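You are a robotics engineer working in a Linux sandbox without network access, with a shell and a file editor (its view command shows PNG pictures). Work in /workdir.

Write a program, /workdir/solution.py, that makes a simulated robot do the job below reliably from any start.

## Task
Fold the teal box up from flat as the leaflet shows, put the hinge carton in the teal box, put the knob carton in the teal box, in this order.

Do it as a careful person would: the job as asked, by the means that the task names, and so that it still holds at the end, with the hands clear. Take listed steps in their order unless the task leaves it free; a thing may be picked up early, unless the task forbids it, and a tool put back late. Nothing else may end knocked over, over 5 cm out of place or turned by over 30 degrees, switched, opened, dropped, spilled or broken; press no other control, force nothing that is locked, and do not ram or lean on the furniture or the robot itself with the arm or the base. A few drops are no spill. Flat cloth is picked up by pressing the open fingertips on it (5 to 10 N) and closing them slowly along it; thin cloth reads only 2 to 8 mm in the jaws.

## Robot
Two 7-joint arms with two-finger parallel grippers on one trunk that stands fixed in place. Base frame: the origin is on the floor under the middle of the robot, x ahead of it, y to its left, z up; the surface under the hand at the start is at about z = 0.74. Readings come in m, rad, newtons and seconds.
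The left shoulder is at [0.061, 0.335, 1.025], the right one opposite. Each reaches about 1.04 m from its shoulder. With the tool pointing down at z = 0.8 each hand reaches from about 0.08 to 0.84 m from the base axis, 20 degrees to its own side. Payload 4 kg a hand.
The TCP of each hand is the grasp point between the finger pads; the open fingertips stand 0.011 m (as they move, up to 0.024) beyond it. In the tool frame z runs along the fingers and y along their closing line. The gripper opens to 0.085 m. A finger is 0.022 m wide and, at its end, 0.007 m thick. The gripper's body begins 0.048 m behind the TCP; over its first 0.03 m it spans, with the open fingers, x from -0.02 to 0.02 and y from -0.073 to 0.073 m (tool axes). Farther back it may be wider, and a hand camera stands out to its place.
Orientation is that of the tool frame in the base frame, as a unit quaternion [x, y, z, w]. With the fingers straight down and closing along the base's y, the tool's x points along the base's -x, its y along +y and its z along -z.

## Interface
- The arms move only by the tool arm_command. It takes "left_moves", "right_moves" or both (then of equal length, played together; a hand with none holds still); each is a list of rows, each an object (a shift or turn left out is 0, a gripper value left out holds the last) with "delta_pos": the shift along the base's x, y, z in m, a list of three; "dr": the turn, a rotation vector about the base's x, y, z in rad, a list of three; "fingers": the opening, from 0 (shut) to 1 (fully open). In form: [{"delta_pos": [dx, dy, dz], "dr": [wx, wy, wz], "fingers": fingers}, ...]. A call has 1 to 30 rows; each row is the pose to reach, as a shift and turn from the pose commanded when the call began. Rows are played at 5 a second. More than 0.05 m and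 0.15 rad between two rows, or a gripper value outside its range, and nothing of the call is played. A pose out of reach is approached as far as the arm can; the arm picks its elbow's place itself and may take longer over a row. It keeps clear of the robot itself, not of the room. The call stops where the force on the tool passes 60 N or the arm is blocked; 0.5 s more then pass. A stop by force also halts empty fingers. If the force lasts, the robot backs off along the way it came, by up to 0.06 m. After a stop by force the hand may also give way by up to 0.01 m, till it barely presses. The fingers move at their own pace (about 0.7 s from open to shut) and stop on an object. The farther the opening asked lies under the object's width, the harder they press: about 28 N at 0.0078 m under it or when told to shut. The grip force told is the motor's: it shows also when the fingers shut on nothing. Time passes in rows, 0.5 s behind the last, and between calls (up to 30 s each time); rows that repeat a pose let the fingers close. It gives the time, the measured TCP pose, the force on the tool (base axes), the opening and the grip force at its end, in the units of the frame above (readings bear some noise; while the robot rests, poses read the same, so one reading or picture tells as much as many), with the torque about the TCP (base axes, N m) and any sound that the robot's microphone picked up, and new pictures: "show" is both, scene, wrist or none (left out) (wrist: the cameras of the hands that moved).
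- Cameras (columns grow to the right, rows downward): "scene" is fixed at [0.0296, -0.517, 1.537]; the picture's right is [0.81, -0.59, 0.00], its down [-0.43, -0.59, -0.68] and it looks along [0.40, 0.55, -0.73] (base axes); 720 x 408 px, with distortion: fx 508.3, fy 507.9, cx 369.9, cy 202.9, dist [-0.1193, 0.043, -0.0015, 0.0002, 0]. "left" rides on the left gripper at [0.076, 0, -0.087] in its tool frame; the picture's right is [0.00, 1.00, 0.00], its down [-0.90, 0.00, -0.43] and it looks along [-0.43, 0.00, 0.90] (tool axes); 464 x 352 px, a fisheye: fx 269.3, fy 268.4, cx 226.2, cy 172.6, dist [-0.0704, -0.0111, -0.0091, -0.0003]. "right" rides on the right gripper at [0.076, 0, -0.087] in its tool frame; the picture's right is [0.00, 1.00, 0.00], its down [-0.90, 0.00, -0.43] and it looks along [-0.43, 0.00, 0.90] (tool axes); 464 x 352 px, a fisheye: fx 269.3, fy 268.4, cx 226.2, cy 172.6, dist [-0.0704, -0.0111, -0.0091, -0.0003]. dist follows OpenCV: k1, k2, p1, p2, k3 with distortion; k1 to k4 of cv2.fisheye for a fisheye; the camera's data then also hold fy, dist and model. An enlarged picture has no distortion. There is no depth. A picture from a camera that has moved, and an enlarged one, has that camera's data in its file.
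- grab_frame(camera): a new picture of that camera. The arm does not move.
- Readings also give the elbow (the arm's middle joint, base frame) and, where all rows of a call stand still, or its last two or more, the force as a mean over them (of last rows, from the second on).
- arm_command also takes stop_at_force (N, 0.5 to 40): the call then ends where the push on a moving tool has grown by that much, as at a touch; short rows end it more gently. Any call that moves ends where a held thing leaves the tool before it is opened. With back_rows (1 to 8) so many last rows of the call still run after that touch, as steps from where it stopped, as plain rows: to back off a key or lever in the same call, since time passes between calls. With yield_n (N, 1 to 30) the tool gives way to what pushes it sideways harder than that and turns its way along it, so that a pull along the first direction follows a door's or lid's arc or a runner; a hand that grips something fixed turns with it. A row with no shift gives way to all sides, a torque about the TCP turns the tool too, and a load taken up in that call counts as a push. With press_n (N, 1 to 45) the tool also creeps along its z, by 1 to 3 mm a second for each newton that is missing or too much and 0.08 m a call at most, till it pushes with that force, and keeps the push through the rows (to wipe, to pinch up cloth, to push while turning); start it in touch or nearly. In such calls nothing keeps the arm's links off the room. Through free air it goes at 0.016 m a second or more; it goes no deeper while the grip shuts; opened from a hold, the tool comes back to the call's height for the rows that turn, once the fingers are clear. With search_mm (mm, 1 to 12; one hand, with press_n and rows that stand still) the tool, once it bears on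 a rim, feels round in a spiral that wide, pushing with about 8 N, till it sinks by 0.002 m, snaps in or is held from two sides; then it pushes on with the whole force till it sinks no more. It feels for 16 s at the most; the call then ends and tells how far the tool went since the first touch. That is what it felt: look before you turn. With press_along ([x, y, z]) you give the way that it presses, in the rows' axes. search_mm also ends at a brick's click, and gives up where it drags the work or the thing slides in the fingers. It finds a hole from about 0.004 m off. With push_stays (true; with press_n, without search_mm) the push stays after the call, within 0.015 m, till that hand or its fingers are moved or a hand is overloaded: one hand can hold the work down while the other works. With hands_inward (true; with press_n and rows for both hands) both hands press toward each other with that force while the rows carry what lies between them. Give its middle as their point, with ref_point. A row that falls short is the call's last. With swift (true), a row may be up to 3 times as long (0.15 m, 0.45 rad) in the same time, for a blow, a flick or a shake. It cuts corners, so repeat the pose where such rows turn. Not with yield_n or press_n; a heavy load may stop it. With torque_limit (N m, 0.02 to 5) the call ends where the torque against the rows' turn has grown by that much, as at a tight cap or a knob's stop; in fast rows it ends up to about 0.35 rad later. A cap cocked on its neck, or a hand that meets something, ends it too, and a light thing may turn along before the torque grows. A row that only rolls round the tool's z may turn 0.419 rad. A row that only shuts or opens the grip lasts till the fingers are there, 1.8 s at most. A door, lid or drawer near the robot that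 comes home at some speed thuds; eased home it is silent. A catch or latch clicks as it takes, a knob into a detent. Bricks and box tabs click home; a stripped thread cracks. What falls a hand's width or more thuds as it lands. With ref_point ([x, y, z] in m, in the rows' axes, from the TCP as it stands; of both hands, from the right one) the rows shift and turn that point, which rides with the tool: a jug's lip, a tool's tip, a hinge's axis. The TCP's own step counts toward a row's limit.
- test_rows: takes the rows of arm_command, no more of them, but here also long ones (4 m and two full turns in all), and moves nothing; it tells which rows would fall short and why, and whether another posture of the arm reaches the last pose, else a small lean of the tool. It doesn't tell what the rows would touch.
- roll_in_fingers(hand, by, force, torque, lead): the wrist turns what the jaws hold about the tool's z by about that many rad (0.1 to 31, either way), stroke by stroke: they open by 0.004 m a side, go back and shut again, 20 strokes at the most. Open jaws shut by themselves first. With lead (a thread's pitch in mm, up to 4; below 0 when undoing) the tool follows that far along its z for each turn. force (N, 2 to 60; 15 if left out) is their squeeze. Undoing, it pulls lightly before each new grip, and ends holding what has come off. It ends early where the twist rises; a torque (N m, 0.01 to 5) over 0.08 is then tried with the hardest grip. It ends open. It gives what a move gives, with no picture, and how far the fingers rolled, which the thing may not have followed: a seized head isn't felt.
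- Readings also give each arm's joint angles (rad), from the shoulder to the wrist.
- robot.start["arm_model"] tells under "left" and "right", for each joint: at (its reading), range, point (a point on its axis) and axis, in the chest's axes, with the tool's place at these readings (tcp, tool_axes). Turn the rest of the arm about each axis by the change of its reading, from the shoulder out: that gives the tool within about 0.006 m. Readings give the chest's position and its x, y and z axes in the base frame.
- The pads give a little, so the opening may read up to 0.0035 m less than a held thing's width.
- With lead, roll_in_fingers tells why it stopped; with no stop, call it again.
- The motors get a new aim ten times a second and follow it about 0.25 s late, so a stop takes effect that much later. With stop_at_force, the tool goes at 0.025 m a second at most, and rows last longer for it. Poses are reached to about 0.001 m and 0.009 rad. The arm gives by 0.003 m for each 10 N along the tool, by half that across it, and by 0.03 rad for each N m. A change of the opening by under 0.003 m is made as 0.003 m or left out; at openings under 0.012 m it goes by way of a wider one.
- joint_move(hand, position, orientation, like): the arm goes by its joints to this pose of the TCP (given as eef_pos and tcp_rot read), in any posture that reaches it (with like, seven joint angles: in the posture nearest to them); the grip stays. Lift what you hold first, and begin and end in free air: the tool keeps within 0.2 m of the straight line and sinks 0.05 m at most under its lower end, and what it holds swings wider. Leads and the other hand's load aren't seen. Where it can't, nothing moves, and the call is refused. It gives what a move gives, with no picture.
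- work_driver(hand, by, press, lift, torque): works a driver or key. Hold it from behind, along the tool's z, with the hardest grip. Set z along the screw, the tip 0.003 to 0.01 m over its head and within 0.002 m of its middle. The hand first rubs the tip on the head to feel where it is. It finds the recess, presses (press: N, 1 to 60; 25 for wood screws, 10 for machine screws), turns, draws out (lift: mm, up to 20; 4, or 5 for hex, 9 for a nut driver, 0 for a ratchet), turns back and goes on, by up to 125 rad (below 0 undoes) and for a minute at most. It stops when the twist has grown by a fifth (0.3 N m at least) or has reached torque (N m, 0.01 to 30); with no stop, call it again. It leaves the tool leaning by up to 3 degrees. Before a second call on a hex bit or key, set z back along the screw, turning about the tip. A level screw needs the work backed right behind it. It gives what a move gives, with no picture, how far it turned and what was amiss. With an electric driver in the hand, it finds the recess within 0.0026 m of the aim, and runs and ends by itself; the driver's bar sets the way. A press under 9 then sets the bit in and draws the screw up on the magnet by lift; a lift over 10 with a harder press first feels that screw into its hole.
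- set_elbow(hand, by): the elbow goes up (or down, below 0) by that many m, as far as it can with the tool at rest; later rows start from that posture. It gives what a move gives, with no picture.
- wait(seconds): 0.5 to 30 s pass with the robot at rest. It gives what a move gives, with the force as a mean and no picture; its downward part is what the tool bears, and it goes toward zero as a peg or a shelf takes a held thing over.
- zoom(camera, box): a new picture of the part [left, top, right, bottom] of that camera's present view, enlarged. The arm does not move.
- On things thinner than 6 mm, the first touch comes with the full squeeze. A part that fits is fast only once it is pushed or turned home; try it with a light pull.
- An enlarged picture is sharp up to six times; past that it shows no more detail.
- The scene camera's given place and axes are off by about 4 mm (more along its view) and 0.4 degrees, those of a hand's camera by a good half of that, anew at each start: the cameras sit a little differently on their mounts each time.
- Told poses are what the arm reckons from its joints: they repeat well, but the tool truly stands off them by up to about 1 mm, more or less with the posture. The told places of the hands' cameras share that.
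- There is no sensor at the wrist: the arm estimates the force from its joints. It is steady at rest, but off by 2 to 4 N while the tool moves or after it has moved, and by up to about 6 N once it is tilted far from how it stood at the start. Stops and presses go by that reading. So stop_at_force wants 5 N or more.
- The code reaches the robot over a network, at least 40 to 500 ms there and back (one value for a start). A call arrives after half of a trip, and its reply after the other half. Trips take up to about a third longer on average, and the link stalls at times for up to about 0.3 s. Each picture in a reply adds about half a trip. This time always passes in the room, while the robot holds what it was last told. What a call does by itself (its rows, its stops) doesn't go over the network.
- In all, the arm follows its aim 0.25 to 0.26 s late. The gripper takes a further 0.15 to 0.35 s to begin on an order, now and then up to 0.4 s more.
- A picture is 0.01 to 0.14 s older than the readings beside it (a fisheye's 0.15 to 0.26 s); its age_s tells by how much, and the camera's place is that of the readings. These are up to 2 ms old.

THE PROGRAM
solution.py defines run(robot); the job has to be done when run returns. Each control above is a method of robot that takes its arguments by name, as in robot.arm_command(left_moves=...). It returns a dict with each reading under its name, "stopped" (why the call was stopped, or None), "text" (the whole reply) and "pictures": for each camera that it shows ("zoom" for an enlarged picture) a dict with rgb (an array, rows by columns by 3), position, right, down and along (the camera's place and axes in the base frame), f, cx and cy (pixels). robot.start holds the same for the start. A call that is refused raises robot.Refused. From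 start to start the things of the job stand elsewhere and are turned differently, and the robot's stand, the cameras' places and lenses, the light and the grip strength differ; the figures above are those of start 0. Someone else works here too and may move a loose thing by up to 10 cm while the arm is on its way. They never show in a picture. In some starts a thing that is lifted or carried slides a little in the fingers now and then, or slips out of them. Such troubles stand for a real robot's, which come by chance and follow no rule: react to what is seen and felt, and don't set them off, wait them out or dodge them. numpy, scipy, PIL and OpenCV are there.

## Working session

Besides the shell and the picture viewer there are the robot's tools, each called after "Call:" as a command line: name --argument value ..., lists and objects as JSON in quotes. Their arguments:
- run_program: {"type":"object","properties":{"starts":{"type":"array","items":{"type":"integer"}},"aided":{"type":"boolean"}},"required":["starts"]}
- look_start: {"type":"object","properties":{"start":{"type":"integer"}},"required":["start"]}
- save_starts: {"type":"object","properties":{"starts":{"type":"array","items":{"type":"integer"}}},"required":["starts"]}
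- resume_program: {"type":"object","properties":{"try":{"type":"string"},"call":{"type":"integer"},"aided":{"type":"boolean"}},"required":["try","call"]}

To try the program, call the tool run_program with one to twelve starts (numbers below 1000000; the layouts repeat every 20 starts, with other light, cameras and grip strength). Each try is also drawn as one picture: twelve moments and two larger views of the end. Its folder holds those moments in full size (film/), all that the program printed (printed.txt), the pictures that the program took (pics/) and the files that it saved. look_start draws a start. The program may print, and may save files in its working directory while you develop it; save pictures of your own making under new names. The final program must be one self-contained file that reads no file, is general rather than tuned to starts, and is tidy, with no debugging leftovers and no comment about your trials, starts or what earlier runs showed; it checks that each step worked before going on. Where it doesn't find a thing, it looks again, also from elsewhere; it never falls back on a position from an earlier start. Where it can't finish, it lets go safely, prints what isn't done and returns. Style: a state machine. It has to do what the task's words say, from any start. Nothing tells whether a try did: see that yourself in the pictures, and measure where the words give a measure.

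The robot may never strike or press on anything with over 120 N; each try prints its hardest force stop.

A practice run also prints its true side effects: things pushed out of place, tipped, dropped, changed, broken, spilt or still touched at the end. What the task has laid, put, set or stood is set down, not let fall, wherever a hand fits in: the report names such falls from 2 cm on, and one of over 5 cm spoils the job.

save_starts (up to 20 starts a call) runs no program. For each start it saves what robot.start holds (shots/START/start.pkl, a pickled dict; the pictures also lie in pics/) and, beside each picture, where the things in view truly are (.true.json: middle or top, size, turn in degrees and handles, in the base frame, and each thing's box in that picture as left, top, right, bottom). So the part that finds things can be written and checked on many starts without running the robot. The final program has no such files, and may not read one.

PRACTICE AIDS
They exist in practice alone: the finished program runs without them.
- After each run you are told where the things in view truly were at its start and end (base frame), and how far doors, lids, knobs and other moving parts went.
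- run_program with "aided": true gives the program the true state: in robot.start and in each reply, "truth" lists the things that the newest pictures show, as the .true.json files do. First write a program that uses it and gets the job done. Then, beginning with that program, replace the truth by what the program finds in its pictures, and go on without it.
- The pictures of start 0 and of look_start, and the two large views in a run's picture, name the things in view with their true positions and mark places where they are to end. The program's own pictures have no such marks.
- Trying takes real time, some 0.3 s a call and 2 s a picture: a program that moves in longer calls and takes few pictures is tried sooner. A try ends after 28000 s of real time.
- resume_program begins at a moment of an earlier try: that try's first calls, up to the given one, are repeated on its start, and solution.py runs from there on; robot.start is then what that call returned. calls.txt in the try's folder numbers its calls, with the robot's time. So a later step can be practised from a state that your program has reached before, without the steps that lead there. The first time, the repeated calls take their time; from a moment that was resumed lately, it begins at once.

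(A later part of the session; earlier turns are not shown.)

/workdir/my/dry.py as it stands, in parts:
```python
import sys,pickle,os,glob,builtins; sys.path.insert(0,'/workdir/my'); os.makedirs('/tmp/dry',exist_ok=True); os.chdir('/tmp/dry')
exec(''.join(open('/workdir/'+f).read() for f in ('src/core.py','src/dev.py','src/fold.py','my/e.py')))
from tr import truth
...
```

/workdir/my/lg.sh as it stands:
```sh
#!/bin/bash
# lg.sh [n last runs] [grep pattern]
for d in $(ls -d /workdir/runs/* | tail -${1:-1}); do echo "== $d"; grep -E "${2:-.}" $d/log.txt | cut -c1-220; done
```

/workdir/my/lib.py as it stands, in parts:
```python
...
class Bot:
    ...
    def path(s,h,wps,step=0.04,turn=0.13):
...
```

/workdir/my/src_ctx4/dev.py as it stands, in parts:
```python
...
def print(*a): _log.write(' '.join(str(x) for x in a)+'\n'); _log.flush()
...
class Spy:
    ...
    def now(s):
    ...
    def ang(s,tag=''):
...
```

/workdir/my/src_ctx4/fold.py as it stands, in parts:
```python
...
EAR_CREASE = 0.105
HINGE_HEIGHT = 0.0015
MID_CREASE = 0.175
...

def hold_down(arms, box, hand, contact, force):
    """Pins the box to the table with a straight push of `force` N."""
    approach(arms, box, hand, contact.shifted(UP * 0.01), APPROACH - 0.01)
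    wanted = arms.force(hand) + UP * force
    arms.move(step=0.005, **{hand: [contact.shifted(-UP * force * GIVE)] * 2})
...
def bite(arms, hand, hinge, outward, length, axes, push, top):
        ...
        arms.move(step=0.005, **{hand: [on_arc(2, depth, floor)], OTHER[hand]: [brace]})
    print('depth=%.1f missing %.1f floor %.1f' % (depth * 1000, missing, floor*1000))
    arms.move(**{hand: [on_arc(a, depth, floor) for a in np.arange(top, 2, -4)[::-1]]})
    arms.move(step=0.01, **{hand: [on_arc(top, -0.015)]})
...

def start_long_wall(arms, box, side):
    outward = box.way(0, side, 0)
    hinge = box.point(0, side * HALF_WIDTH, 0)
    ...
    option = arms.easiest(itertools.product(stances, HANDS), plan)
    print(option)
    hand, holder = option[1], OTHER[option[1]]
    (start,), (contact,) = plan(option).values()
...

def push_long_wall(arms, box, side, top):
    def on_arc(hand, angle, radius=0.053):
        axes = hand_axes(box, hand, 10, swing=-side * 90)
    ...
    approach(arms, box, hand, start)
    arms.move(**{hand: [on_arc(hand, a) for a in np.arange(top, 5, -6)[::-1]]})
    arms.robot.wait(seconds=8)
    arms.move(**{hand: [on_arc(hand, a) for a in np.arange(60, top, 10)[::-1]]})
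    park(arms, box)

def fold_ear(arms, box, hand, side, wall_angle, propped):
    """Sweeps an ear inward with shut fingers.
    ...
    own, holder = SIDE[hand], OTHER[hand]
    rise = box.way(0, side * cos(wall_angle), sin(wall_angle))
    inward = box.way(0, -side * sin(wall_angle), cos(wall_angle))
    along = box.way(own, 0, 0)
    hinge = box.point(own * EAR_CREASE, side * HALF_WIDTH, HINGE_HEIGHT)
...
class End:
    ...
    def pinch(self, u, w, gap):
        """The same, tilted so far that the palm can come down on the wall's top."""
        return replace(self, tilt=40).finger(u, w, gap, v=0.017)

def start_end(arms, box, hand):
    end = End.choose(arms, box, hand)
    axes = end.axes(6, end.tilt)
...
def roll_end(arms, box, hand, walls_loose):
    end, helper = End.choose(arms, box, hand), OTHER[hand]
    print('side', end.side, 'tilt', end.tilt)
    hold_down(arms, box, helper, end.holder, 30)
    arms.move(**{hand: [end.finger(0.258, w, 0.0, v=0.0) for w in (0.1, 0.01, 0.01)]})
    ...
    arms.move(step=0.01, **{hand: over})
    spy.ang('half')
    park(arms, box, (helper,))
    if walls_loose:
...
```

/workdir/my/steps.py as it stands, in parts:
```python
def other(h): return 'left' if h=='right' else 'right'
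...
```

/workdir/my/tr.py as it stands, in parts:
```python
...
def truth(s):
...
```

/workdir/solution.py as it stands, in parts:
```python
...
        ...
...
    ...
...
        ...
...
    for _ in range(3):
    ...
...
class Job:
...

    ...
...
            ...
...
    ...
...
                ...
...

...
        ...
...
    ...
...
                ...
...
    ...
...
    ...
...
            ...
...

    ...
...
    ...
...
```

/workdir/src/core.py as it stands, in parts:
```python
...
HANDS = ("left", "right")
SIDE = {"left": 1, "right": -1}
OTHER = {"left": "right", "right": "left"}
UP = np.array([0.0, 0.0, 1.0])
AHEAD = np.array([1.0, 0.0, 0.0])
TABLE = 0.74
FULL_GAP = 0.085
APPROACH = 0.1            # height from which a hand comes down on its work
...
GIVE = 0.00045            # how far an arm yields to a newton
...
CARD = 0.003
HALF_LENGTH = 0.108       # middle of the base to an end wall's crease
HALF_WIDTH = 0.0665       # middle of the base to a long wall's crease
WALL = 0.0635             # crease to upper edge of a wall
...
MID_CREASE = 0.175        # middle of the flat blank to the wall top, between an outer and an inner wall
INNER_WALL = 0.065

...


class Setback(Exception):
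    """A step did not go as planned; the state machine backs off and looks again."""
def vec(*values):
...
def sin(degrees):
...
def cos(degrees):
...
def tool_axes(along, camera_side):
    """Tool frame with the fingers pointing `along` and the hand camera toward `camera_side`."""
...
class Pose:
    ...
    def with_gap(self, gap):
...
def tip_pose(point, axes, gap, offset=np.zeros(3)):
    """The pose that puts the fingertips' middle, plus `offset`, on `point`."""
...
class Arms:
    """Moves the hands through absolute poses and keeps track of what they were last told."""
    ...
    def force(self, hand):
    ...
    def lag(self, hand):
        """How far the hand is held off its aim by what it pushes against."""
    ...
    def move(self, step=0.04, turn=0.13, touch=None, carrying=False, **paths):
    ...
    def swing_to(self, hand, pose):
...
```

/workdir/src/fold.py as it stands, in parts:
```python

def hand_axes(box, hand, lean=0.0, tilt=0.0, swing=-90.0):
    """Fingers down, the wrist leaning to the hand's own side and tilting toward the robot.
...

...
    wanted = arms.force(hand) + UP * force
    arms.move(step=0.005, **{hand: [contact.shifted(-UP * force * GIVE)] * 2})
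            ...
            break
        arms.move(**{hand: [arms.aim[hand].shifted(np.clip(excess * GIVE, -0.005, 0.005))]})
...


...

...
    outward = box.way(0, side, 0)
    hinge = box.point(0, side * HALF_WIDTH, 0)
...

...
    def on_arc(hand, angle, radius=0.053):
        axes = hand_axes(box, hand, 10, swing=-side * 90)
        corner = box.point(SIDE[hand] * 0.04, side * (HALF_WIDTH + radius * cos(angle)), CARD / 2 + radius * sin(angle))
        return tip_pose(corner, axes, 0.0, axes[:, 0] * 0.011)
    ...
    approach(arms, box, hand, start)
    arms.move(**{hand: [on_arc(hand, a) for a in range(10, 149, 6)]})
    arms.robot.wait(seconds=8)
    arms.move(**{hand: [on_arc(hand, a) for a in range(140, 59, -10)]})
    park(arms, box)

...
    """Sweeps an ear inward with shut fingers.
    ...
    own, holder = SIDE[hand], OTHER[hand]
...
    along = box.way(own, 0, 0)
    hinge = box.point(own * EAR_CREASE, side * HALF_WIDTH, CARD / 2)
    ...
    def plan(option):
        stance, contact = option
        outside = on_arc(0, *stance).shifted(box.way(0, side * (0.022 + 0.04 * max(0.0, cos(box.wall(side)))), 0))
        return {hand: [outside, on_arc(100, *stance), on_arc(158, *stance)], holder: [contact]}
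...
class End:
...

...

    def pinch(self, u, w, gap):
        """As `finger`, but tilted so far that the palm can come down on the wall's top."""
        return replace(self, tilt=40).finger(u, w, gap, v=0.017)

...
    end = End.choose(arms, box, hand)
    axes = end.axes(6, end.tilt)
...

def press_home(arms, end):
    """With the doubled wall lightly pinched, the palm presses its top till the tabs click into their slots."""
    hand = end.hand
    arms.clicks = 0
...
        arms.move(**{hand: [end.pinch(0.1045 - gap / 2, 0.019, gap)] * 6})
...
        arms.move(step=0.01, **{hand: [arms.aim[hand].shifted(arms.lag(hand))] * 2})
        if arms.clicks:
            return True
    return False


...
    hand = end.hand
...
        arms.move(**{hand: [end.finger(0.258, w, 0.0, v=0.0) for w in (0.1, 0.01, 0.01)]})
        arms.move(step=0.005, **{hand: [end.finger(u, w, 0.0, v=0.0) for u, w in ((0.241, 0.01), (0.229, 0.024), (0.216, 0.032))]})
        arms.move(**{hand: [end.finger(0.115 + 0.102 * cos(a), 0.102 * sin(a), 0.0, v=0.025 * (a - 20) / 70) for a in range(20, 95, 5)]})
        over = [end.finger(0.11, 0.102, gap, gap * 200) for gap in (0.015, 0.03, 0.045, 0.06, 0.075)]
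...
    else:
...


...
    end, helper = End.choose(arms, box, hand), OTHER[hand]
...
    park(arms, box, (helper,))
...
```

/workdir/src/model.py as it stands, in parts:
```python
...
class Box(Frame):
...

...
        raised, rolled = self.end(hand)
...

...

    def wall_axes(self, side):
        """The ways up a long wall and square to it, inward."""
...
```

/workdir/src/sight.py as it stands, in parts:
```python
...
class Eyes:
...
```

```bash
cd /workdir && python3 - <<'EOF'
s=open('src/fold.py').read()
s='\n\n'+s[s.index('def hand_axes'):]
def rep(a,b,n=1):
    global s
    assert s.count(a)>=1,a
    s=s.replace(a,b)
rep('HINGE_HEIGHT','CARD / 2')
rep("    print('depth=%.1f missing %.1f floor %.1f' % (depth * 1000, missing, floor*1000))\n","")
rep("    print(option)\n","")
rep("    print('side', end.side, 'tilt', end.tilt)\n","")
rep("    spy.ang('half')\n","")
rep('''def hold_down(arms, box, hand, contact, force):
    """Pins the box to the table with a straight push of `force` N."""
    approach(arms, box, hand, contact.shifted(UP * 0.01), APPROACH - 0.01)
''','''def hold_down(arms, eyes, box, hand, contact, force):
    """Pins the box to the table with a straight push of `force`."""
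    arms.move(**{hand: turned(arms, box, hand, contact.axes) + [contact.shifted(UP * APPROACH)]})
    if arms.move(touch=12, **{hand: [contact.shifted(UP * 0.01)]}):
        raise Setback("something is in the holding hand's way")
''')
rep('''        arms.move(**{hand: [arms.aim[hand].shifted(np.clip(excess * GIVE, -0.005, 0.005))]})
''','''        arms.move(**{hand: [arms.aim[hand].shifted(np.clip(excess * GIVE, -0.005, 0.005))]})
    eyes.confirm(box, OTHER[hand])
''')
rep('hold_down(arms, box,','hold_down(arms, eyes, box,')
rep('def start_long_wall(arms, box, side):\n','def lift_wall(arms, eyes, box, side):\n    """Lifts the edge of a flat long wall off the table, far enough for a finger to get under it."""\n')
rep('def push_long_wall(arms, box, side, top):\n','def raise_wall(arms, eyes, box, side):\n    """Bends a lifted long wall far over the base and holds it there a while, so that it springs back to upright."""\n')
rep("np.arange(top, 5, -6)[::-1]","range(10, 149, 6)")
rep("np.arange(60, top, 10)[::-1]","range(140, 59, -10)")
rep("def fold_ear(arms, box, hand, side, wall_angle, propped):","def fold_ear(arms, eyes, box, hand, side):")
rep('''    rise = box.way(0, side * cos(wall_angle), sin(wall_angle))
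    inward = box.way(0, -side * sin(wall_angle), cos(wall_angle))
''','''    propped = box.ear(holder, side) > EAR_FOLDED
    rise, inward = box.wall_axes(side)
''')
rep("cos(wall_angle)","cos(box.wall(side))")
rep("def start_end(arms, box, hand):\n",'def lift_end(arms, eyes, box, hand):\n    """Lifts the edge of a flat inner wall off the table, far enough for a finger to get under it."""\n')
a=s.index('def press_home')
s=s[:a]+'''def press_home(arms, end):
    """With the doubled wall lightly pinched, the palm presses its top till the tabs click into their slots."""
    hand = end.hand
    arms.clicks = 0
    for gap in (0.009, 0.006, 0.003, 0.007, 0.009):
        arms.move(**{hand: [end.pinch(0.1045 - gap / 2, 0.019, gap)] * 6})
        arms.move(step=0.003, **{hand: [end.pinch(0.1045 - gap / 2, -0.006, gap)] * 4})
        missing = 42 - arms.force(hand)[2]
        if 3 < missing < 27:
            arms.move(step=0.003, **{hand: [arms.aim[hand].shifted(-UP * missing * GIVE)] * 4})
        spy.ang('press gap %g F %.0f %.0f' % (gap, 42 - missing, arms.force(hand)[2]))
        arms.move(step=0.01, **{hand: [arms.aim[hand].shifted(arms.lag(hand))] * 2})
        if arms.clicks:
            return True
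    return False


def straddle(arms, end):
    """Stands the outer wall up, and gets one finger behind it and the other on top of the inner wall."""
    hand = end.hand
    raised, rolled = end.box.end(hand)
    if rolled < 70:
        arms.move(**{hand: [end.finger(0.258, w, 0.0, v=0.0) for w in (0.1, 0.01, 0.01)]})
        arms.move(step=0.005, **{hand: [end.finger(u, w, 0.0, v=0.0) for u, w in ((0.241, 0.01), (0.229, 0.024), (0.216, 0.032))]})
        arms.move(**{hand: [end.finger(0.115 + 0.102 * cos(a), 0.102 * sin(a), 0.0, v=0.025 * (a - 20) / 70) for a in range(20, 95, 5)]})
        over = [end.finger(0.11, 0.102, gap, gap * 200) for gap in (0.015, 0.03, 0.045, 0.06, 0.075)]
        over += [end.finger(0.088, 0.097, 0.075, 15), end.finger(0.07, 0.08, 0.075, 15)]
    else:
        over = [end.behind(angle) for angle in np.linspace(raised, 90, 8)]
        outside = over[0].shifted(end.outward * 0.012)
        arms.move(**{hand: [outside.shifted(UP * APPROACH), outside]})
    arms.move(step=0.01, **{hand: over + [end.finger(0.066, 0.072, 0.06, 15), end.finger(0.064, 0.066, 0.048, 15),
                                          end.finger(0.066, 0.055, 0.045, 10)]})


def roll_end(arms, eyes, box, hand):
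    """Raises an end wall, rolls its inner wall down over the ears and latches it."""
    end, helper = End.choose(arms, box, hand), OTHER[hand]
    hold_down(arms, eyes, box, helper, end.holder, 30)
    straddle(arms, end)
    park(arms, box, (helper,))
    if not box.latched(helper):
        square_walls(arms, box, helper)
    down = [end.pinch(*place) for place in ((0.066, 0.053, 0.045), (0.072, 0.041, 0.038), (0.08, 0.033, 0.03), (0.088, 0.029, 0.02),
                                            (0.095, 0.027, 0.011), (0.1, 0.025, 0.007))]
    arms.move(step=0.003, turn=0.08, **{hand: down})
    arms.move(**{hand: [end.pinch(0.1045, 0.023, 0.0)] * 15})
    caught = arms.pose(hand).gap > 2.6 * CARD
    print('pinch', arms.pose(hand).gap)
    if not box.latched(helper):
        park(arms, box, (helper,))
    if caught and press_home(arms, end):
        arms.move(**{hand: [arms.aim[hand].with_gap(0.04)] * 4})
        arms.move(step=0.02, **{hand: [arms.aim[hand].shifted(UP * 0.03)]})
        arms.move(**{hand: [end.finger(0.085, 0.1, 0.04)]})
    else:
        arms.move(step=0.01, **{hand: down[::-1] + [end.behind(angle) for angle in (90, 75, 60, 45)]})
    park(arms, box)
'''
rep('''    def pinch(self, u, w, gap):''','''    def behind(self, angle):
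        """The open hand, with the outer finger's pad against the top of an outer wall that is raised by `angle`."""
        point = self.box.point(SIDE[self.hand] * (HALF_LENGTH + WALL * cos(angle)), self.side * 0.025, WALL * sin(angle) - 0.012)
        return pad_pose(point, self.outward, self.axes(22, self.tilt), FULL_GAP)

    def pinch(self, u, w, gap):''')
rep('''"""The same, tilted so far that''','''"""As `finger`, but tilted so far that''')
open('src/fold.py','w').write(s)
s=open('src/model.py').read()
rep('''    def wall_axes(self, side):''','''    def latched(self, hand):
        raised, rolled = self.end(hand)
        return raised > 80 and rolled > 160

    def contains(self, carton):
        """Whether the carton lies within the walls, lower than their tops."""
        return bool((np.abs(self.local(carton.corners())) < (HALF_LENGTH, HALF_WIDTH + CARD, 0.045)).all())

    def wall_axes(self, side):''')
open('src/model.py','w').write(s)
s=open('src/core.py').read()
rep('''INNER_WALL = 0.065
''','''INNER_WALL = 0.065

WALL_LIFTED = 9           # angles from which a crease counts as done
WALL_RAISED = 62
EAR_FOLDED = 58
END_LIFTED = 14
''')
open('src/core.py','w').write(s)
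EOF
cat > src/carry.py <<'EOF'


GRIP_DEPTH = 0.015        # how far the fingertips reach down a carton's sides
SQUEEZE = 0.004           # how far under a carton's width the jaws are told to close
WORK_ZONES = ((0.285, 0.045), (0.17, 0.125), (0.07, 0.175))     # half length and width of where the fingers go in folding


def grasp_pose(carton, heading, gap, above=0.0):
    """The fingers across the carton's width, with the hand's camera as nearly toward `heading` as that allows."""
    along = carton.axes[:, 0] * math.copysign(1, carton.axes[:, 0] @ heading)
    return tip_pose(carton.point(0, 0, carton.height - GRIP_DEPTH + above), tool_axes(-UP, along), gap)


def holds(arms, hand, carton):
    return abs(arms.pose(hand).gap - carton.width) < 0.7 * SQUEEZE and arms.aim[hand].gap < carton.width


def pick(arms, eyes, box, hand, carton):
    """Closes in on the carton look by look and grips it; returns the carton as last seen."""
    heading = vec(0.5, -SIDE[hand] * 0.87, 0)
    for above in (0.12, 0.06, 0.06, 0.06, 0.06):
        hover = grasp_pose(carton, heading, FULL_GAP, above + (WALL if box.contains(carton) else 0.0))
        arms.move(**{hand: turned(arms, box, hand, hover.axes) + [hover]})
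        expected, carton = carton, find_carton(eyes.take(hand), carton.kind)
        if carton is None:
            raise Setback(f"the {expected.kind.name} is out of sight")
        heading = hover.axes[:, 0]
        if above < 0.1 and np.linalg.norm(carton.origin - expected.origin) < 0.01:
            break
    grasp = grasp_pose(carton, heading, min(FULL_GAP, carton.width + 0.024))
    arms.move(**{hand: [replace(grasp, position=np.append(grasp.position[:2], hover.position[2]))] * 2})
    if arms.move(touch=8, **{hand: [grasp]}):
        raise Setback("a finger met something on its way down")
    arms.move(**{hand: [grasp_pose(carton, heading, carton.width - SQUEEZE)] * 5})
    if not holds(arms, hand, carton):
        release(arms, hand, carton)
        raise Setback(f"the fingers do not hold the {carton.kind.name}")
    return carton


def carry(arms, box, hand, pose, height):
    """Lifts the held carton and takes it to `height` above `pose`."""
    above = pose.shifted(UP * height)
    arms.move(carrying=True, step=0.02, **{hand: [arms.aim[hand].shifted(UP * max(0.0, above.position[2] - arms.aim[hand].position[2]))]})
    arms.move(carrying=True, step=0.025, **{hand: turned(arms, box, hand, above.axes) + [above]})


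def set_down(arms, hand, carton, pose):
    """Lowers the held carton till it stands, which it should at about `pose`, and lets go."""
    for _ in range(3):
        stands = arms.move(touch=6, carrying=True, **{hand: [pose.shifted(-UP * 0.012)]})
        if arms.pose(hand).position[2] < pose.position[2] + GRIP_DEPTH:
            break
    else:
        stands = False
    if not stands:
        raise Setback(f"the {carton.kind.name} did not come to stand where it should")
    release(arms, hand, carton)


def release(arms, hand, carton):
    opened = arms.aim[hand].with_gap(max(arms.pose(hand).gap, carton.width) + 0.008)
    arms.move(**{hand: [opened] * 4})
    arms.move(step=0.02, **{hand: [opened.shifted(UP * 0.09)]})


def hinders(box, carton, margin=0.0):
    """Whether the carton lies where the fingers have to go in folding."""
    outline = np.abs(box.local(polygon(*carton.corners()))[:, :2])
    return any((outline < np.add(zone, margin)).all(axis=1).any() for zone in WORK_ZONES)


def way_aside(box, carton):
    """A short shift that takes the carton out of the fingers' way, and not toward the table's edges."""
    def cost(shift):
        spot = carton.origin + shift
        return np.linalg.norm(shift) + 0.7 * np.linalg.norm(spot - box.origin) + 0.5 * abs(spot[0] - box.origin[0])

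    shifts = (vec(cos(way), sin(way), 0) * length for way in range(0, 360, 15) for length in np.arange(0.01, 0.3, 0.01))
    return min((shift for shift in shifts if not hinders(box, carton.shifted(shift), 0.012)), key=cost)


def place_in(box, hand, carton, packed):
    """The pose that stands the held carton across the box, in the half that those already `packed` leave free."""
    half = -np.sign(box.local(packed[0].origin)[0]) if packed else SIDE[hand]
    return tip_pose(box.point(half * 0.04, 0, CARD + carton.height - GRIP_DEPTH), hand_axes(box, hand), carton.width - SQUEEZE)
EOF
cat >> src/model.py <<'EOF'

    def shifted(self, shift):
        return Carton(self.kind, self.size, self.values + np.append(shift, 0))
EOF
cat > src/job.py <<'EOF'


class State(enum.Enum):
    FIND_BOX = "find the teal box"
    CALIBRATE = "calibrate the hand cameras"
    INSPECT = "inspect the box"
    MAKE_ROOM = "move a carton out of the way"
    LIFT_WALL = "lift a long wall"
    RAISE_WALL = "raise a long wall"
    FOLD_EAR = "fold an ear in"
    LIFT_END = "lift an end wall"
    ROLL_END = "roll an end wall and latch it"
    FETCH = "pick a carton up"
    PACK = "put the carton in the box"
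    RECOVER = "back off"
    GIVE_UP = "let go"
    END = "end"


MOST_TRIES = collections.defaultdict(lambda: 5, {State.FIND_BOX: 8, State.INSPECT: 100, State.PACK: 12, State.RECOVER: 25})
LOOKOUTS = ((0.45, 0.2), (0.3, 0.42), (0.55, 0.42))


class Job:
    """The state machine. Each state is the method of its name, which returns the next state with its arguments."""

    def __init__(self, robot):
        self.arms = Arms(robot)
        self.eyes = Eyes(self.arms)
        self.troubles = (Setback, robot.Refused)
        self.box = None
        self.load = None          # the hand that holds a carton, and that carton as it was picked up
        self.inside = {}          # the cartons last seen in the box, by kind

    def run(self):
        tries = collections.Counter()
        step = (State.FIND_BOX,)
        while step[0] is not State.END:
            tries[step] += 1
            state, *arguments = step if tries[step] <= MOST_TRIES[step[0]] else (State.GIVE_UP, step[0])
            try:
                step = getattr(self, state.name.lower())(*arguments)
            except self.troubles as trouble:
                print(f"Could not {state.value}: {trouble}")
                step = (State.END if state is State.GIVE_UP else State.RECOVER,)

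    def survey(self):
        """Pictures from all cameras: first from where the hands are, then from other places high over the table."""
        yield self.eyes.take("scene", *HANDS)
        for x, y in LOOKOUTS:
            self.arms.move(**{hand: [tip_pose(vec(x, SIDE[hand] * y, TABLE + 0.3), tool_axes(-UP, AHEAD), 0.0)] for hand in HANDS})
            yield self.eyes.take("scene", *HANDS)

    def find_box(self):
        for hand in HANDS:
            if self.arms.aim[hand].axes[:, 0] @ AHEAD < 0:
                self.arms.swing_to(hand, replace(self.arms.aim[hand], axes=tool_axes(-UP, AHEAD)))
        for pictures in self.survey():
            box = search_box(pictures, self.box.values[3:] if self.box else FLAT)
            if box:
                self.box = box
                park(self.arms, box)
                return (State.INSPECT,)
        raise Setback("it shows in no picture")

    def calibrate(self):
        first = self.eyes.take(*HANDS)
        self.arms.move(**{hand: [replace(self.arms.aim[hand], axes=hand_axes(self.box, hand, swing=30))] for hand in HANDS})
        pictures = dict(zip(HANDS, zip(first, self.eyes.take(*HANDS))))
        park(self.arms, self.box)
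        mounts = fit_mounts(pictures, self.box)
        if max(np.abs(mount[:3]).max() for mount in mounts.values()) > 0.012:
            raise Setback("the two looks at the blank disagree")
        self.eyes.mounts = mounts
        return (State.INSPECT,)

    def inspect(self):
        pictures = self.eyes.take(*HANDS)
        views = [box_view(picture, self.box) for picture in pictures]
        box = fit_box(views, self.box)
        if misfit(views, box) > (0.03 if self.eyes.mounts else 0.08):
            return (State.FIND_BOX,)
        self.box = box
        if max(np.linalg.norm(park_pose(box, hand).position - self.arms.aim[hand].position) for hand in HANDS) > 0.03:
            park(self.arms, box)
            return (State.INSPECT,)
        if not self.eyes.mounts:
            return (State.CALIBRATE,)
        cartons = [carton for carton in (find_carton(pictures, kind) for kind in CARTONS) if carton]
        self.inside = {carton.kind: carton for carton in cartons if box.contains(carton)}
        fold = self.next_fold()
        if fold:
            return next(((State.MAKE_ROOM, carton.kind) for carton in cartons if hinders(box, carton)), fold)
        for kind in CARTONS:
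            if kind not in self.inside:
                return State.FETCH, kind
        print("The box is folded and both cartons are in it.")
        return (State.END,)

    def next_fold(self):
        """The first step of the leaflet that the box still lacks, or None."""
        box = self.box
        for side in (-1, 1):
            if box.wall(side) < WALL_RAISED:
                return State.LIFT_WALL if box.wall(side) < WALL_LIFTED else State.RAISE_WALL, side
        farther = "left" if box.axes[0, 0] > 0 else "right"
        for hand, side in ((OTHER[farther], -1), (farther, -1), (farther, 1), (OTHER[farther], 1)):
            if box.ear(hand, side) < EAR_FOLDED and box.end(hand)[0] < 30:
                return State.FOLD_EAR, hand, side
        for hand in HANDS:
            if not box.latched(hand):
                return State.LIFT_END if box.end(hand).sum() < END_LIFTED else State.ROLL_END, hand
        return None

    def lift_wall(self, side):
        lift_wall(self.arms, self.eyes, self.box, side)
        return (State.INSPECT,)

    def raise_wall(self, side):
        raise_wall(self.arms, self.eyes, self.box, side)
        return (State.INSPECT,)

    def fold_ear(self, hand, side):
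        fold_ear(self.arms, self.eyes, self.box, hand, side)
        return (State.INSPECT,)

    def lift_end(self, hand):
        lift_end(self.arms, self.eyes, self.box, hand)
        return (State.INSPECT,)

    def roll_end(self, hand):
        roll_end(self.arms, self.eyes, self.box, hand)
        return (State.INSPECT,)

    def take_up(self, kind):
        """Finds the carton and grips it with the hand on its side."""
        carton = next(filter(None, (find_carton(pictures, kind) for pictures in self.survey())), None)
        if carton is None:
            raise Setback(f"the {kind.name} shows in no picture")
        park(self.arms, self.box)
        hand = "left" if self.box.local(carton.origin)[0] > 0 else "right"
        self.load = hand, pick(self.arms, self.eyes, self.box, hand, carton)

    def put_down(self, pose):
        hand, carton = self.load
        set_down(self.arms, hand, carton, pose)
        self.load = None
        park(self.arms, self.box)

    def make_room(self, kind):
        self.take_up(kind)
        hand, carton = self.load
        aside = self.arms.aim[hand].shifted(way_aside(self.box, carton))
        carry(self.arms, self.box, hand, aside, 0.015)
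        self.put_down(aside)
        return (State.INSPECT,)

    def fetch(self, kind):
        self.take_up(kind)
        return (State.PACK,)

    def pack(self):
        hand, carton = self.load
        packed = [other for other in self.inside.values() if other.kind != carton.kind]
        for _ in range(3):
            carry(self.arms, self.box, hand, place_in(self.box, hand, carton, packed), WALL + 0.025)
            views = [box_view(picture, self.box) for picture in self.eyes.take(OTHER[hand])]
            if misfit(views, self.box) < 0.04:
                self.put_down(place_in(self.box, hand, carton, packed))
                return (State.INSPECT,)
            self.box = fit_box(views, self.box)
        raise Setback("the box is not where it was")

    def recover(self):
        if self.load and holds(self.arms, *self.load):
            if self.next_fold() is None:
                return (State.PACK,)
            self.put_back()
        self.load = None
        if self.box is None:
            return (State.FIND_BOX,)
        for hand in HANDS:
            if 0.002 < self.arms.pose(hand).gap < 0.03:
                self.arms.move(**{hand: [self.arms.pose(hand).with_gap(0.04)] * 4})
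        park(self.arms, self.box)
        return (State.INSPECT,)

    def put_back(self):
        """Sets the held carton down where it was picked up."""
        hand, carton = self.load
        pose = grasp_pose(carton, vec(0.5, -SIDE[hand] * 0.87, 0), carton.width - SQUEEZE)
        carry(self.arms, self.box, hand, pose, WALL + 0.025)
        self.put_down(pose)

    def give_up(self, failed):
        left = ["fold the teal box"] if self.box is None or self.next_fold() else []
        left += [f"put the {kind.name} in the box" for kind in CARTONS if kind not in self.inside]
        print(f"Gave up trying to {failed.value}. Not done: {', '.join(left) or 'a last check'}.")
        if self.load and holds(self.arms, *self.load):
            self.put_back()
        self.recover()
        return (State.END,)


def run(robot):
    Job(robot).run()
EOF
cat > my/d.py <<'EOF'

# ---- dev driver
import time,traceback
KEYS='Fw Nw LFe LNe RFe RNe Low Lwt Liw Row Rwt Riw'.split()
def tvals():
    if 'teal box' not in spy.truth: return None
    b=spy.truth['teal box']; a=[spy.now().get(k,0) for k in KEYS]; return vec(*b['centre'][:2],b['yaw']%180,*a[:7],a[7]+a[8],a[9],a[10]+a[11])
def dump(tag,pics,**kw): pickle.dump(dict(pics=[(p.data,[vars(h) for h in p.hands]) for p in pics],mounts=job.eyes.mounts,box=job.box.values if job.box else None,truth=dict(spy.truth),tv=tvals(),**kw),open('pk%03d_%s.pkl'%(spy.n,tag),'wb'))
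def wrap(name):
    f=getattr(Job,name)
    def g(self,*a):
        if name!='inspect': print('#%d %s'%(spy.n,name.upper()),*[getattr(x,'name',x) for x in a])
        r=f(self,*a); spy.B=self.box
        if name=='inspect':
            tv=tvals(); v=self.box.values
            print('  see#%d m%.3f'%(spy.n,LM[0]),(v[:3]*(1000,1000,1)).round(1) if tv is None else (v-tv)[:3]*(1000,1000,1),' '.join('%d'%round(a)+('/%d'%round(b) if tv is not None and abs(a-b)>5 else '') for a,b in zip(v[3:],(v if tv is None else tv)[3:])),*['%s%s'%(k.name[0],(self.box.local(c.origin)*1000).round()) for k,c in self.inside.items()])
        if name=='calibrate': print('  mounts',*[(m*(1000,1000,1000,57,57,57)) for m in self.eyes.mounts.values()])
        return r
    setattr(Job,name,g)
for st in State:
    if st is not State.END: wrap(st.name.lower())
LM=[0]
_fb=fit_box
def fit_box(views,box):
    b=_fb(views,box); LM[0]=misfit(views,b); return b
_tk=Eyes.take
def take(self,*c):
    p=_tk(self,*c); dump('_'.join(x[0] for x in c),p,cams=c); return p
Eyes.take=take
def confirm(self,box,camera):
    p,=self.take(camera); m=misfit([box_view(p,box)],box)
    if m>.012: print('  confirm#%d %.3f'%(spy.n,m))
    if m>.04: raise Setback('the box has moved')
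Eyes.confirm=confirm
_fc=find_carton
def find_carton(pics,kind):
    c=_fc(pics,kind)
    if len(pics)!=2:
        t=spy.truth.get(kind.name)
        print('  carton#%d'%spy.n,kind.name[0],len(pics),None if c is None else ((c.values-((*t['centre'][:2],t['foot_top_z'][0],t['yaw']+90) if t else 0))*(1000,1000,1000,1)+(0,0,0,90))%(1e9,1e9,1e9,180)-(0,0,0,90) if 0 else None if c is None else np.append((c.values[:3]-((*t['centre'][:2],t['foot_top_z'][0]) if t else 0))*1000,(c.values[3]-(t['yaw'] if t else 90))%180-90),'' if c is None or c.size==kind.size else c.size)
    return c
def begin(robot):
    global job,spy
    if 'arm_model' not in robot.start: robot.start['arm_model']=pickle.load(open('/workdir/shots/0/start.pkl','rb'))['arm_model']
    spy=Spy(robot); spy.verbose=False; job=Job(spy); spy.arms=job.arms
def run(robot):
    begin(robot)
    try: job.run()
    except Exception as e: print('EXC',repr(e),[(f.name,f.lineno) for f in traceback.extract_tb(e.__traceback__)][1:])
EOF
cat > my/mk.sh <<'EOF'
#!/bin/bash
cd /workdir; cat src/core.py src/picture.py src/model.py src/sight.py src/fold.py src/carry.py src/job.py src/dev.py my/d.py $@ > solution.py; python3 -m pyflakes solution.py 2>/dev/null | head; python3 -c "import ast;ast.parse(open('/workdir/solution.py').read())"
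EOF
my/mk.sh; cd /tmp && python3 -c "
exec(open('/workdir/solution.py').read()); import builtins; builtins.print('ok')"
```

```text
ok
```

Call:
run_program --starts '[0,17]' --aided true

```text
start 0: the program ran to its end; ended at 308 s after 162 calls; force stops 0; side effects: none; picture: runs/048_start0/film.png
truly, at the start (base frame, m): teal box middle [0.465, -0.081, 0.741], turned 47.0 degrees; hinge carton middle [0.482, 0.276, 0.754], turned 142.0 degrees; teal box inside top [0.462, -0.079, 0.743], turned 47.0 degrees; knob carton middle [0.379, -0.346, 0.754], turned -152.0 degrees; teal box left front ear middle [0.444, -0.246, 0.741], turned to 0.0 degrees (shut 90.0, open 0.0); teal box left wall top middle [0.346, -0.209, 0.741], turned to 0.0 degrees (shut 90.0, open 0.0); teal box left outer wall middle [0.37, -0.184, 0.741], turned to 0.0 degrees (shut 90.0, open 0.0); teal box left inner wall middle [0.323, -0.234, 0.741], turned to 0.0 degrees (shut 90.0, open 0.0); teal box right back ear middle [0.486, 0.083, 0.741], turned to 0.0 degrees (shut 90.0, open 0.0); teal box front wall middle [0.537, -0.148, 0.741], turned to 0.0 degrees (shut 90.0, open 0.0); teal box back wall middle [0.393, -0.014, 0.741], turned to 0.0 degrees (shut 90.0, open 0.0); teal box right outer wall middle [0.561, 0.021, 0.741], turned to 0.0 degrees (shut 90.0, open 0.0); teal box right wall top middle [0.584, 0.047, 0.741], turned to 0.0 degrees (shut 90.0, open 0.0); teal box right inner wall middle [0.608, 0.072, 0.741], turned to 0.0 degrees (shut 90.0, open 0.0); teal box left back ear middle [0.302, -0.114, 0.741], turned to 0.0 degrees (shut 90.0, open 0.0); teal box right front ear middle [0.628, -0.049, 0.741], turned to 0.0 degrees (shut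 90.0, open 0.0)
truly, at the end (base frame, m): teal box middle [0.465, -0.082, 0.742], turned 47.0 degrees; hinge carton middle [0.482, 0.276, 0.754], turned 142.0 degrees; teal box inside top [0.463, -0.08, 0.743], turned 47.0 degrees; knob carton middle [0.379, -0.346, 0.754], turned -152.0 degrees; teal box left front ear middle [0.428, -0.232, 0.771], turned to -6.3 degrees (shut 90.0, open 0.0); teal box right front ear middle [0.612, -0.036, 0.771], turned to -6.3 degrees (shut 90.0, open 0.0); teal box left wall top middle [0.346, -0.21, 0.742], turned to -0.0 degrees (shut 90.0, open 0.0); teal box right wall top middle [0.585, 0.045, 0.742], turned to -0.0 degrees (shut 90.0, open 0.0); teal box left outer wall middle [0.369, -0.184, 0.742], turned to 0.1 degrees (shut 90.0, open 0.0); teal box right outer wall middle [0.561, 0.019, 0.742], turned to 0.0 degrees (shut 90.0, open 0.0); teal box left inner wall middle [0.322, -0.235, 0.742], turned to -0.0 degrees (shut 90.0, open 0.0); teal box right inner wall middle [0.609, 0.07, 0.742], turned to -0.0 degrees (shut 90.0, open 0.0); leaflet middle [0.781, 0.004, 0.873], turned -92.0 degrees; teal box right back ear middle [0.488, 0.082, 0.742], turned to 0.1 degrees (shut 90.0, open 0.0); teal box left back ear middle [0.303, -0.114, 0.742], turned to 0.1 degrees (shut 90.0, open 0.0); teal box front wall middle [0.518, -0.132, 0.773], turned to 80.2 degrees (shut 90.0, open 0.0)
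truly, parts that move: teal box left front ear turns from 90 (shut) to 0 (open) degrees: 0 at the start, -18.2 to 0 on the way, -6.3 at the end; teal box left wall top turns from 90 (shut) to 0 (open) degrees: 0 at the start, 0 to 0 on the way, -0 at the end; teal box left outer wall turns from 90 (shut) to 0 (open) degrees: 0 at the start, 0 to 0.1 on the way, 0.1 at the end; teal box left inner wall turns from 90 (shut) to 0 (open) degrees: 0 at the start, 0 to 0 on the way, -0 at the end; teal box right back ear turns from 90 (shut) to 0 (open) degrees: 0 at the start, 0 to 0.1 on the way, 0.1 at the end; teal box front wall turns from 90 (shut) to 0 (open) degrees: 0 at the start, 0 to 142.9 on the way, 80.2 at the end; teal box back wall turns from 90 (shut) to 0 (open) degrees: 0 at the start, 0 to 0 on the way, -0 at the end; teal box right outer wall turns from 90 (shut) to 0 (open) degrees: 0 at the start, 0 to 0.1 on the way, 0 at the end

start 17: the program ran to its end; ended at 113 s after 61 calls; force stops 0; side effects: kit box is still touched; kit box back is still touched; picture: runs/048_start17/film.png
truly, at the start (base frame, m): teal box middle [0.388, 0.079, 0.741], turned -87.0 degrees; hinge carton middle [0.492, 0.415, 0.754], turned 117.0 degrees; teal box inside top [0.392, 0.079, 0.743], turned -87.0 degrees; knob carton middle [0.549, -0.208, 0.754], turned 1.0 degrees; teal box left inner wall middle [0.377, 0.288, 0.741], turned to 0.0 degrees (shut 90.0, open 0.0); teal box left back ear middle [0.478, 0.219, 0.741], turned to 0.0 degrees (shut 90.0, open 0.0); teal box left wall top middle [0.379, 0.254, 0.741], turned to 0.0 degrees (shut 90.0, open 0.0); leaflet middle [0.711, 0.206, 0.873], turned -83.0 degrees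; teal box left outer wall middle [0.381, 0.219, 0.741], turned to 0.0 degrees (shut 90.0, open 0.0); teal box right inner wall middle [0.399, -0.13, 0.741], turned to 0.0 degrees (shut 90.0, open 0.0); teal box right wall top middle [0.397, -0.095, 0.741], turned to 0.0 degrees (shut 90.0, open 0.0); teal box right outer wall middle [0.395, -0.061, 0.741], turned to 0.0 degrees (shut 90.0, open 0.0); teal box right back ear middle [0.492, -0.051, 0.741], turned to 0.0 degrees (shut 90.0, open 0.0); teal box right front ear middle [0.298, -0.061, 0.741], turned to 0.0 degrees (shut 90.0, open 0.0); teal box left front ear middle [0.284, 0.209, 0.741], turned to 0.0 degrees (shut 90.0, open 0.0); teal box back wall middle [0.486, 0.084, 0.741], turned to 0.0 degrees (shut 90.0, open 0.0)
truly, at the end (base frame, m): teal box middle [0.395, 0.081, 0.741], turned -87.0 degrees; hinge carton middle [0.492, 0.415, 0.754], turned 117.0 degrees; teal box inside top [0.399, 0.081, 0.743], turned -87.0 degrees; knob carton middle [0.549, -0.208, 0.754], turned 1.0 degrees; teal box back wall middle [0.493, 0.086, 0.741], turned to -0.0 degrees (shut 90.0, open 0.0); teal box front wall middle [0.297, 0.076, 0.742], turned to 0.0 degrees (shut 90.0, open 0.0); teal box right outer wall middle [0.402, -0.059, 0.742], turned to 0.0 degrees (shut 90.0, open 0.0); teal box right front ear middle [0.305, -0.058, 0.742], turned to 0.0 degrees (shut 90.0, open 0.0); teal box right back ear middle [0.498, -0.049, 0.742], turned to 0.0 degrees (shut 90.0, open 0.0); teal box left back ear middle [0.485, 0.221, 0.742], turned to 0.0 degrees (shut 90.0, open 0.0); teal box right wall top middle [0.403, -0.093, 0.742], turned to -0.0 degrees (shut 90.0, open 0.0); teal box left outer wall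 middle [0.388, 0.221, 0.742], turned to 0.1 degrees (shut 90.0, open 0.0); teal box left front ear middle [0.291, 0.211, 0.742], turned to 0.0 degrees (shut 90.0, open 0.0); teal box right inner wall middle [0.405, -0.128, 0.742], turned to -0.0 degrees (shut 90.0, open 0.0); teal box left wall top middle [0.386, 0.256, 0.742], turned to -0.0 degrees (shut 90.0, open 0.0); teal box left inner wall middle [0.384, 0.29, 0.742], turned to -0.0 degrees (shut 90.0, open 0.0)
truly, parts that move: teal box left inner wall turns from 90 (shut) to 0 (open) degrees: 0 at the start, 0 to 0 on the way, -0 at the end; teal box left back ear turns from 90 (shut) to 0 (open) degrees: 0 at the start, 0 to 0 on the way, 0 at the end; teal box left wall top turns from 90 (shut) to 0 (open) degrees: 0 at the start, 0 to 0 on the way, -0 at the end; teal box left outer wall turns from 90 (shut) to 0 (open) degrees: 0 at the start, 0 to 0.1 on the way, 0.1 at the end; teal box right inner wall turns from 90 (shut) to 0 (open) degrees: 0 at the start, 0 to 0 on the way, -0 at the end; teal box right wall top turns from 90 (shut) to 0 (open) degrees: 0 at the start, 0 to 0 on the way, -0 at the end; teal box right outer wall turns from 90 (shut) to 0 (open) degrees: 0 at the start, 0 to 0 on the way, 0 at the end; teal box right back ear turns from 90 (shut) to 0 (open) degrees: 0 at the start, 0 to 0 on the way, 0 at the end
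```

```bash
cd /workdir && my/lg.sh 2
```

```text
== /workdir/runs/048_start0
#0 FIND_BOX
  see#12 m0.000 [ 1.1  1.9 -0.1] 5 2 5 7/0 12/0 2 2 0 0 1
#12 CALIBRATE
  mounts [ 1.1 -1.7  0.6  0.  -0.  -0.1] [ 2.6 -2.8  2.3  0.   0.3  0.1]
  see#25 m0.000 [ 1.2 -1.3  0.1] -3 0 1 1 -1 2 0 -1 0 0
#25 LIFT_WALL -1
  see#47 m0.000 [ 1.3 -1.5  0.1] 17 0 2 1 1 1 0 1 0 1
#47 RAISE_WALL -1
  see#67 m0.000 [ 1.3 -1.   0.1] 85 1 -5 1 -5 1 0 1 2 -2
#67 LIFT_WALL 1
  confirm#74 0.032
Could not lift a long wall: the finger missed the card's edge
#79 RECOVER
  see#85 m0.000 [ 1.3 -1.2  0.1] 81 1 -6 1 -6 0 1 -1 1 -1
#85 LIFT_WALL 1
  confirm#92 0.031
Could not lift a long wall: the finger missed the card's edge
#97 RECOVER
  see#103 m0.000 [ 1.6 -1.5  0.1] 82 1 -6 1 -6 0 2 -3 3 -5
#103 LIFT_WALL 1
  confirm#111 0.040
Could not lift a long wall: the finger missed the card's edge
#116 RECOVER
  see#122 m0.000 [ 1.2 -1.5  0. ] 81 0 -6 0 -6 1 0 0 1 -1
#122 LIFT_WALL 1
  confirm#129 0.037
Could not lift a long wall: the finger missed the card's edge
#134 RECOVER
  see#140 m0.000 [ 1.  -1.7  0.1] 81 0 -6 1 -6 1 1 -2 2 -2
#140 LIFT_WALL 1
  confirm#148 0.036
Could not lift a long wall: the finger missed the card's edge
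#153 RECOVER
  see#159 m0.000 [ 2.1 -1.6 -0.2] 81 1 -6 1 -6 1 1 -2 2 -2
#159 GIVE_UP LIFT_WALL
Gave up trying to lift a long wall. Not done: fold the teal box, put the hinge carton in the box, put the knob carton in the box.
#159 RECOVER
== /workdir/runs/048_start17
#0 FIND_BOX
  see#12 m0.000 [3.7 1.6 0.3] 19/0 0 -1 3 -1 -4 -1 2 3 -7/0
#12 CALIBRATE
  mounts [ 1.5  1.6 -4.5 -0.1  0.  -0. ] [ 1.5  0.7  4.3 -0.   0.1 -0.1]
  see#25 m0.000 [ 2.3 -0.1  0.1] -4 0 2 0 -2 1 0 1 1 -2
#25 LIFT_WALL -1
Could not lift a long wall: the finger missed the card's edge
#39 RECOVER
#41 l:170,0,220.1 e0,0,0 F0,-1,-2 r:-169,0,220.8 e0,1,1 F-1,1,0 c7
  see#45 m0.000 [ 2.2 -0.   0.1] -3 -1 1 1 0 1 0 0 1 0
#45 LIFT_WALL -1
#61 l:0,-67,6.1 e0,0,1 F-1,0,3 o60.8 r:-14,14,6.6 e6,7,24 F-6,23,47 c6
Could not lift a long wall: the finger missed the card's edge
#61 RECOVER
CLEARANCE 0.001489548305015423
EXC RuntimeError('clearance') [('run', 1070), ('g', 1335), ('recover', 1213), ('park', 668), ('move', 193), ('arm_command', 1276)]
```

```bash
cd /workdir && cat > my/r.py <<'EOF'
import glob
def restore(robot,rundir,call):
    begin(robot); f=[f for f in sorted(glob.glob('/workdir/runs/%s/pk*.pkl'%rundir)) if int(os.path.basename(f)[2:].split('_')[0])<=call][-1]
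    d=pickle.load(open(f,'rb')); job.eyes.mounts=d['mounts']; job.box=spy.B=Box(d['box']); spy.n=call
    for h in HANDS: job.arms.aim[h]=job.arms.aim[h].with_gap(0)
def machine(limit=99):
    fb=Job.find_box; n=[0]; ins=Job.inspect
    def first(self): Job.find_box=fb; return (State.INSPECT,)
    def inspect(self):
        r=ins(self); n[0]+=1
        return (State.END,) if n[0]>limit else r
    Job.find_box=first; Job.inspect=inspect; job.run()
def run(robot):
    try: go(robot)
    except Exception as e: print('EXC',repr(e),[(f.name,f.lineno) for f in traceback.extract_tb(e.__traceback__)][1:])
EOF
cat > my/g.py <<'EOF'
def go(robot):
    restore(robot,'048_start17',25); spy.verbose=True; machine(1)
EOF
my/mk.sh my/r.py my/g.py; sed -n 20,27p runs/048_start17/calls.txt | cut -c1-100
```

```text
20 35.5 s arm_command
21 36.4 s arm_command
22 40.6 s arm_command
23 43.1 s wait
24 43.2 s grab_frame
25 43.5 s grab_frame
26 51.0 s arm_command
27 53.3 s arm_command
```

Call:
resume_program --try "048_start17" --call 25 --aided true

```text
start 17: the program ran to its end; ended at 83 s after 23 calls; force stops 0; side effects: none; picture: runs/049_start17/film.png
truly, at the start (base frame, m): teal box middle [0.388, 0.079, 0.741], turned -87.0 degrees; hinge carton middle [0.492, 0.415, 0.754], turned 117.0 degrees; teal box inside top [0.392, 0.079, 0.743], turned -87.0 degrees; knob carton middle [0.549, -0.208, 0.754], turned 1.0 degrees; teal box left inner wall middle [0.377, 0.288, 0.741], turned to 0.0 degrees (shut 90.0, open 0.0); teal box left back ear middle [0.478, 0.219, 0.741], turned to 0.0 degrees (shut 90.0, open 0.0); teal box left wall top middle [0.379, 0.254, 0.741], turned to 0.0 degrees (shut 90.0, open 0.0); leaflet middle [0.711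, 0.206, 0.873], turned -83.0 degrees; teal box left outer wall middle [0.381, 0.219, 0.741], turned to 0.0 degrees (shut 90.0, open 0.0); teal box right inner wall middle [0.399, -0.13, 0.741], turned to 0.0 degrees (shut 90.0, open 0.0); teal box right wall top middle [0.397, -0.095, 0.741], turned to 0.0 degrees (shut 90.0, open 0.0); teal box right outer wall middle [0.395, -0.061, 0.741], turned to 0.0 degrees (shut 90.0, open 0.0); teal box right back ear middle [0.492, -0.051, 0.741], turned to 0.0 degrees (shut 90.0, open 0.0); teal box right front ear middle [0.298, -0.061, 0.741], turned to 0.0 degrees (shut 90.0, open 0.0); teal box left front ear middle [0.284, 0.209, 0.741], turned to 0.0 degrees (shut 90.0, open 0.0); teal box back wall middle [0.486, 0.084, 0.741], turned to 0.0 degrees (shut 90.0, open 0.0)
truly, at the end (base frame, m): teal box middle [0.388, 0.079, 0.741], turned -87.0 degrees; hinge carton middle [0.492, 0.415, 0.754], turned 117.0 degrees; teal box inside top [0.392, 0.079, 0.743], turned -87.0 degrees; knob carton middle [0.549, -0.208, 0.754], turned 1.0 degrees; teal box right wall top middle [0.397, -0.096, 0.742], turned to -0.0 degrees (shut 90.0, open 0.0); teal box left wall top middle [0.379, 0.253, 0.742], turned to -0.0 degrees (shut 90.0, open 0.0); teal box right outer wall middle [0.395, -0.061, 0.742], turned to 0.0 degrees (shut 90.0, open 0.0); teal box left outer wall middle [0.381, 0.219, 0.742], turned to 0.0 degrees (shut 90.0, open 0.0); teal box right inner wall middle [0.399, -0.13, 0.742], turned to -0.0 degrees (shut 90.0, open 0.0); teal box left inner wall middle [0.377, 0.288, 0.742], turned to -0.0 degrees (shut 90.0, open 0.0); teal box right back ear middle [0.492, -0.051, 0.742], turned to 0.0 degrees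 (shut 90.0, open 0.0); teal box left back ear middle [0.478, 0.218, 0.742], turned to 0.0 degrees (shut 90.0, open 0.0); teal box left front ear middle [0.284, 0.208, 0.742], turned to 0.0 degrees (shut 90.0, open 0.0); teal box right front ear middle [0.298, -0.061, 0.742], turned to 0.0 degrees (shut 90.0, open 0.0); teal box back wall middle [0.486, 0.084, 0.742], turned to 0.0 degrees (shut 90.0, open 0.0); teal box front wall middle [0.29, 0.074, 0.742], turned to 0.0 degrees (shut 90.0, open 0.0)
truly, parts that move: teal box left inner wall turns from 90 (shut) to 0 (open) degrees: 0 at the start, 0 to 0 on the way, -0 at the end; teal box left back ear turns from 90 (shut) to 0 (open) degrees: 0 at the start, 0 to 0 on the way, 0 at the end; teal box left wall top turns from 90 (shut) to 0 (open) degrees: 0 at the start, 0 to 0 on the way, -0 at the end; teal box left outer wall turns from 90 (shut) to 0 (open) degrees: 0 at the start, 0 to 0 on the way, 0 at the end; teal box right inner wall turns from 90 (shut) to 0 (open) degrees: 0 at the start, 0 to 0 on the way, -0 at the end; teal box right wall top turns from 90 (shut) to 0 (open) degrees: 0 at the start, 0 to 0 on the way, -0 at the end; teal box right outer wall turns from 90 (shut) to 0 (open) degrees: 0 at the start, 0 to 0 on the way, 0 at the end; teal box right back ear turns from 90 (shut) to 0 (open) degrees: 0 at the start, 0 to 0 on the way, 0 at the end
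```

```bash
cd /workdir && my/lg.sh 1
```

```text
== /workdir/runs/049_start17
  see#28 m0.000 [2.  0.1 0.1] -3 0 1 1 0 1 0 0 0 1
#28 LIFT_WALL -1
#29 l:0,-108,102.6 e-1,0,-1 F0,-2,-1 o60.0 
#30 r:-16,22,107.4 e1,0,0 F-3,0,-1 c19
#31 r:-16,22,17.4 e0,0,0 F-1,0,-1 c34
#32 r:-16,22,6.9 e0,0,16 F-11,5,33 
#33 r:-16,22,6.9 e4,-2,18 F-6,2,33 
#34 r:-16,22,7.0 e7,-3,20 F-4,1,36 
#37 r:-16,22,6.9 e7,2,20 F-4,7,37 
#38 l:0,-89,15.1 e0,1,0 F-2,0,-2 o60.0 r:-16,22,6.9 e6,2,20 F-4,7,37 c26
#39 l:0,-89,6.0 e-1,0,2 F0,-2,4 o60.4 r:-16,22,6.9 e7,2,20 F-4,7,37 c26
#40 l:0,-106,11.9 e0,0,1 F0,0,-2 o60.0 r:-16,22,6.9 e7,1,20 F-4,8,37 c26
#41 l:0,-81,6.3 e-1,1,1 F-3,-4,3 o60.4 r:-16,22,6.9 e7,1,20 F-4,7,37 c21
#42 l:0,-76,6.3 e-1,0,1 F-2,-4,2 o60.4 r:-16,22,6.8 e7,6,21 F-6,15,42 c14
Could not lift a long wall: the finger missed the card's edge
#42 RECOVER
#43 l:-1,-76,100.0 e-1,1,0 F0,-1,-2 o60.0 r:-16,22,99.7 e0,0,0 F-3,1,-3 c17
#44 l:169,0,220.1 e-1,0,0 F-2,-1,-1 r:-170,0,219.4 e0,0,-1 F-1,1,0 c6
#45 l:169,0,220.2 e-1,0,0 F-1,1,1 r:-169,0,219.7 e0,0,0 F-1,2,0 
  see#48 m0.000 [ 2.2 -0.2  0.1] -3 0 2 1 -3 1 1 -1 1 -1
```

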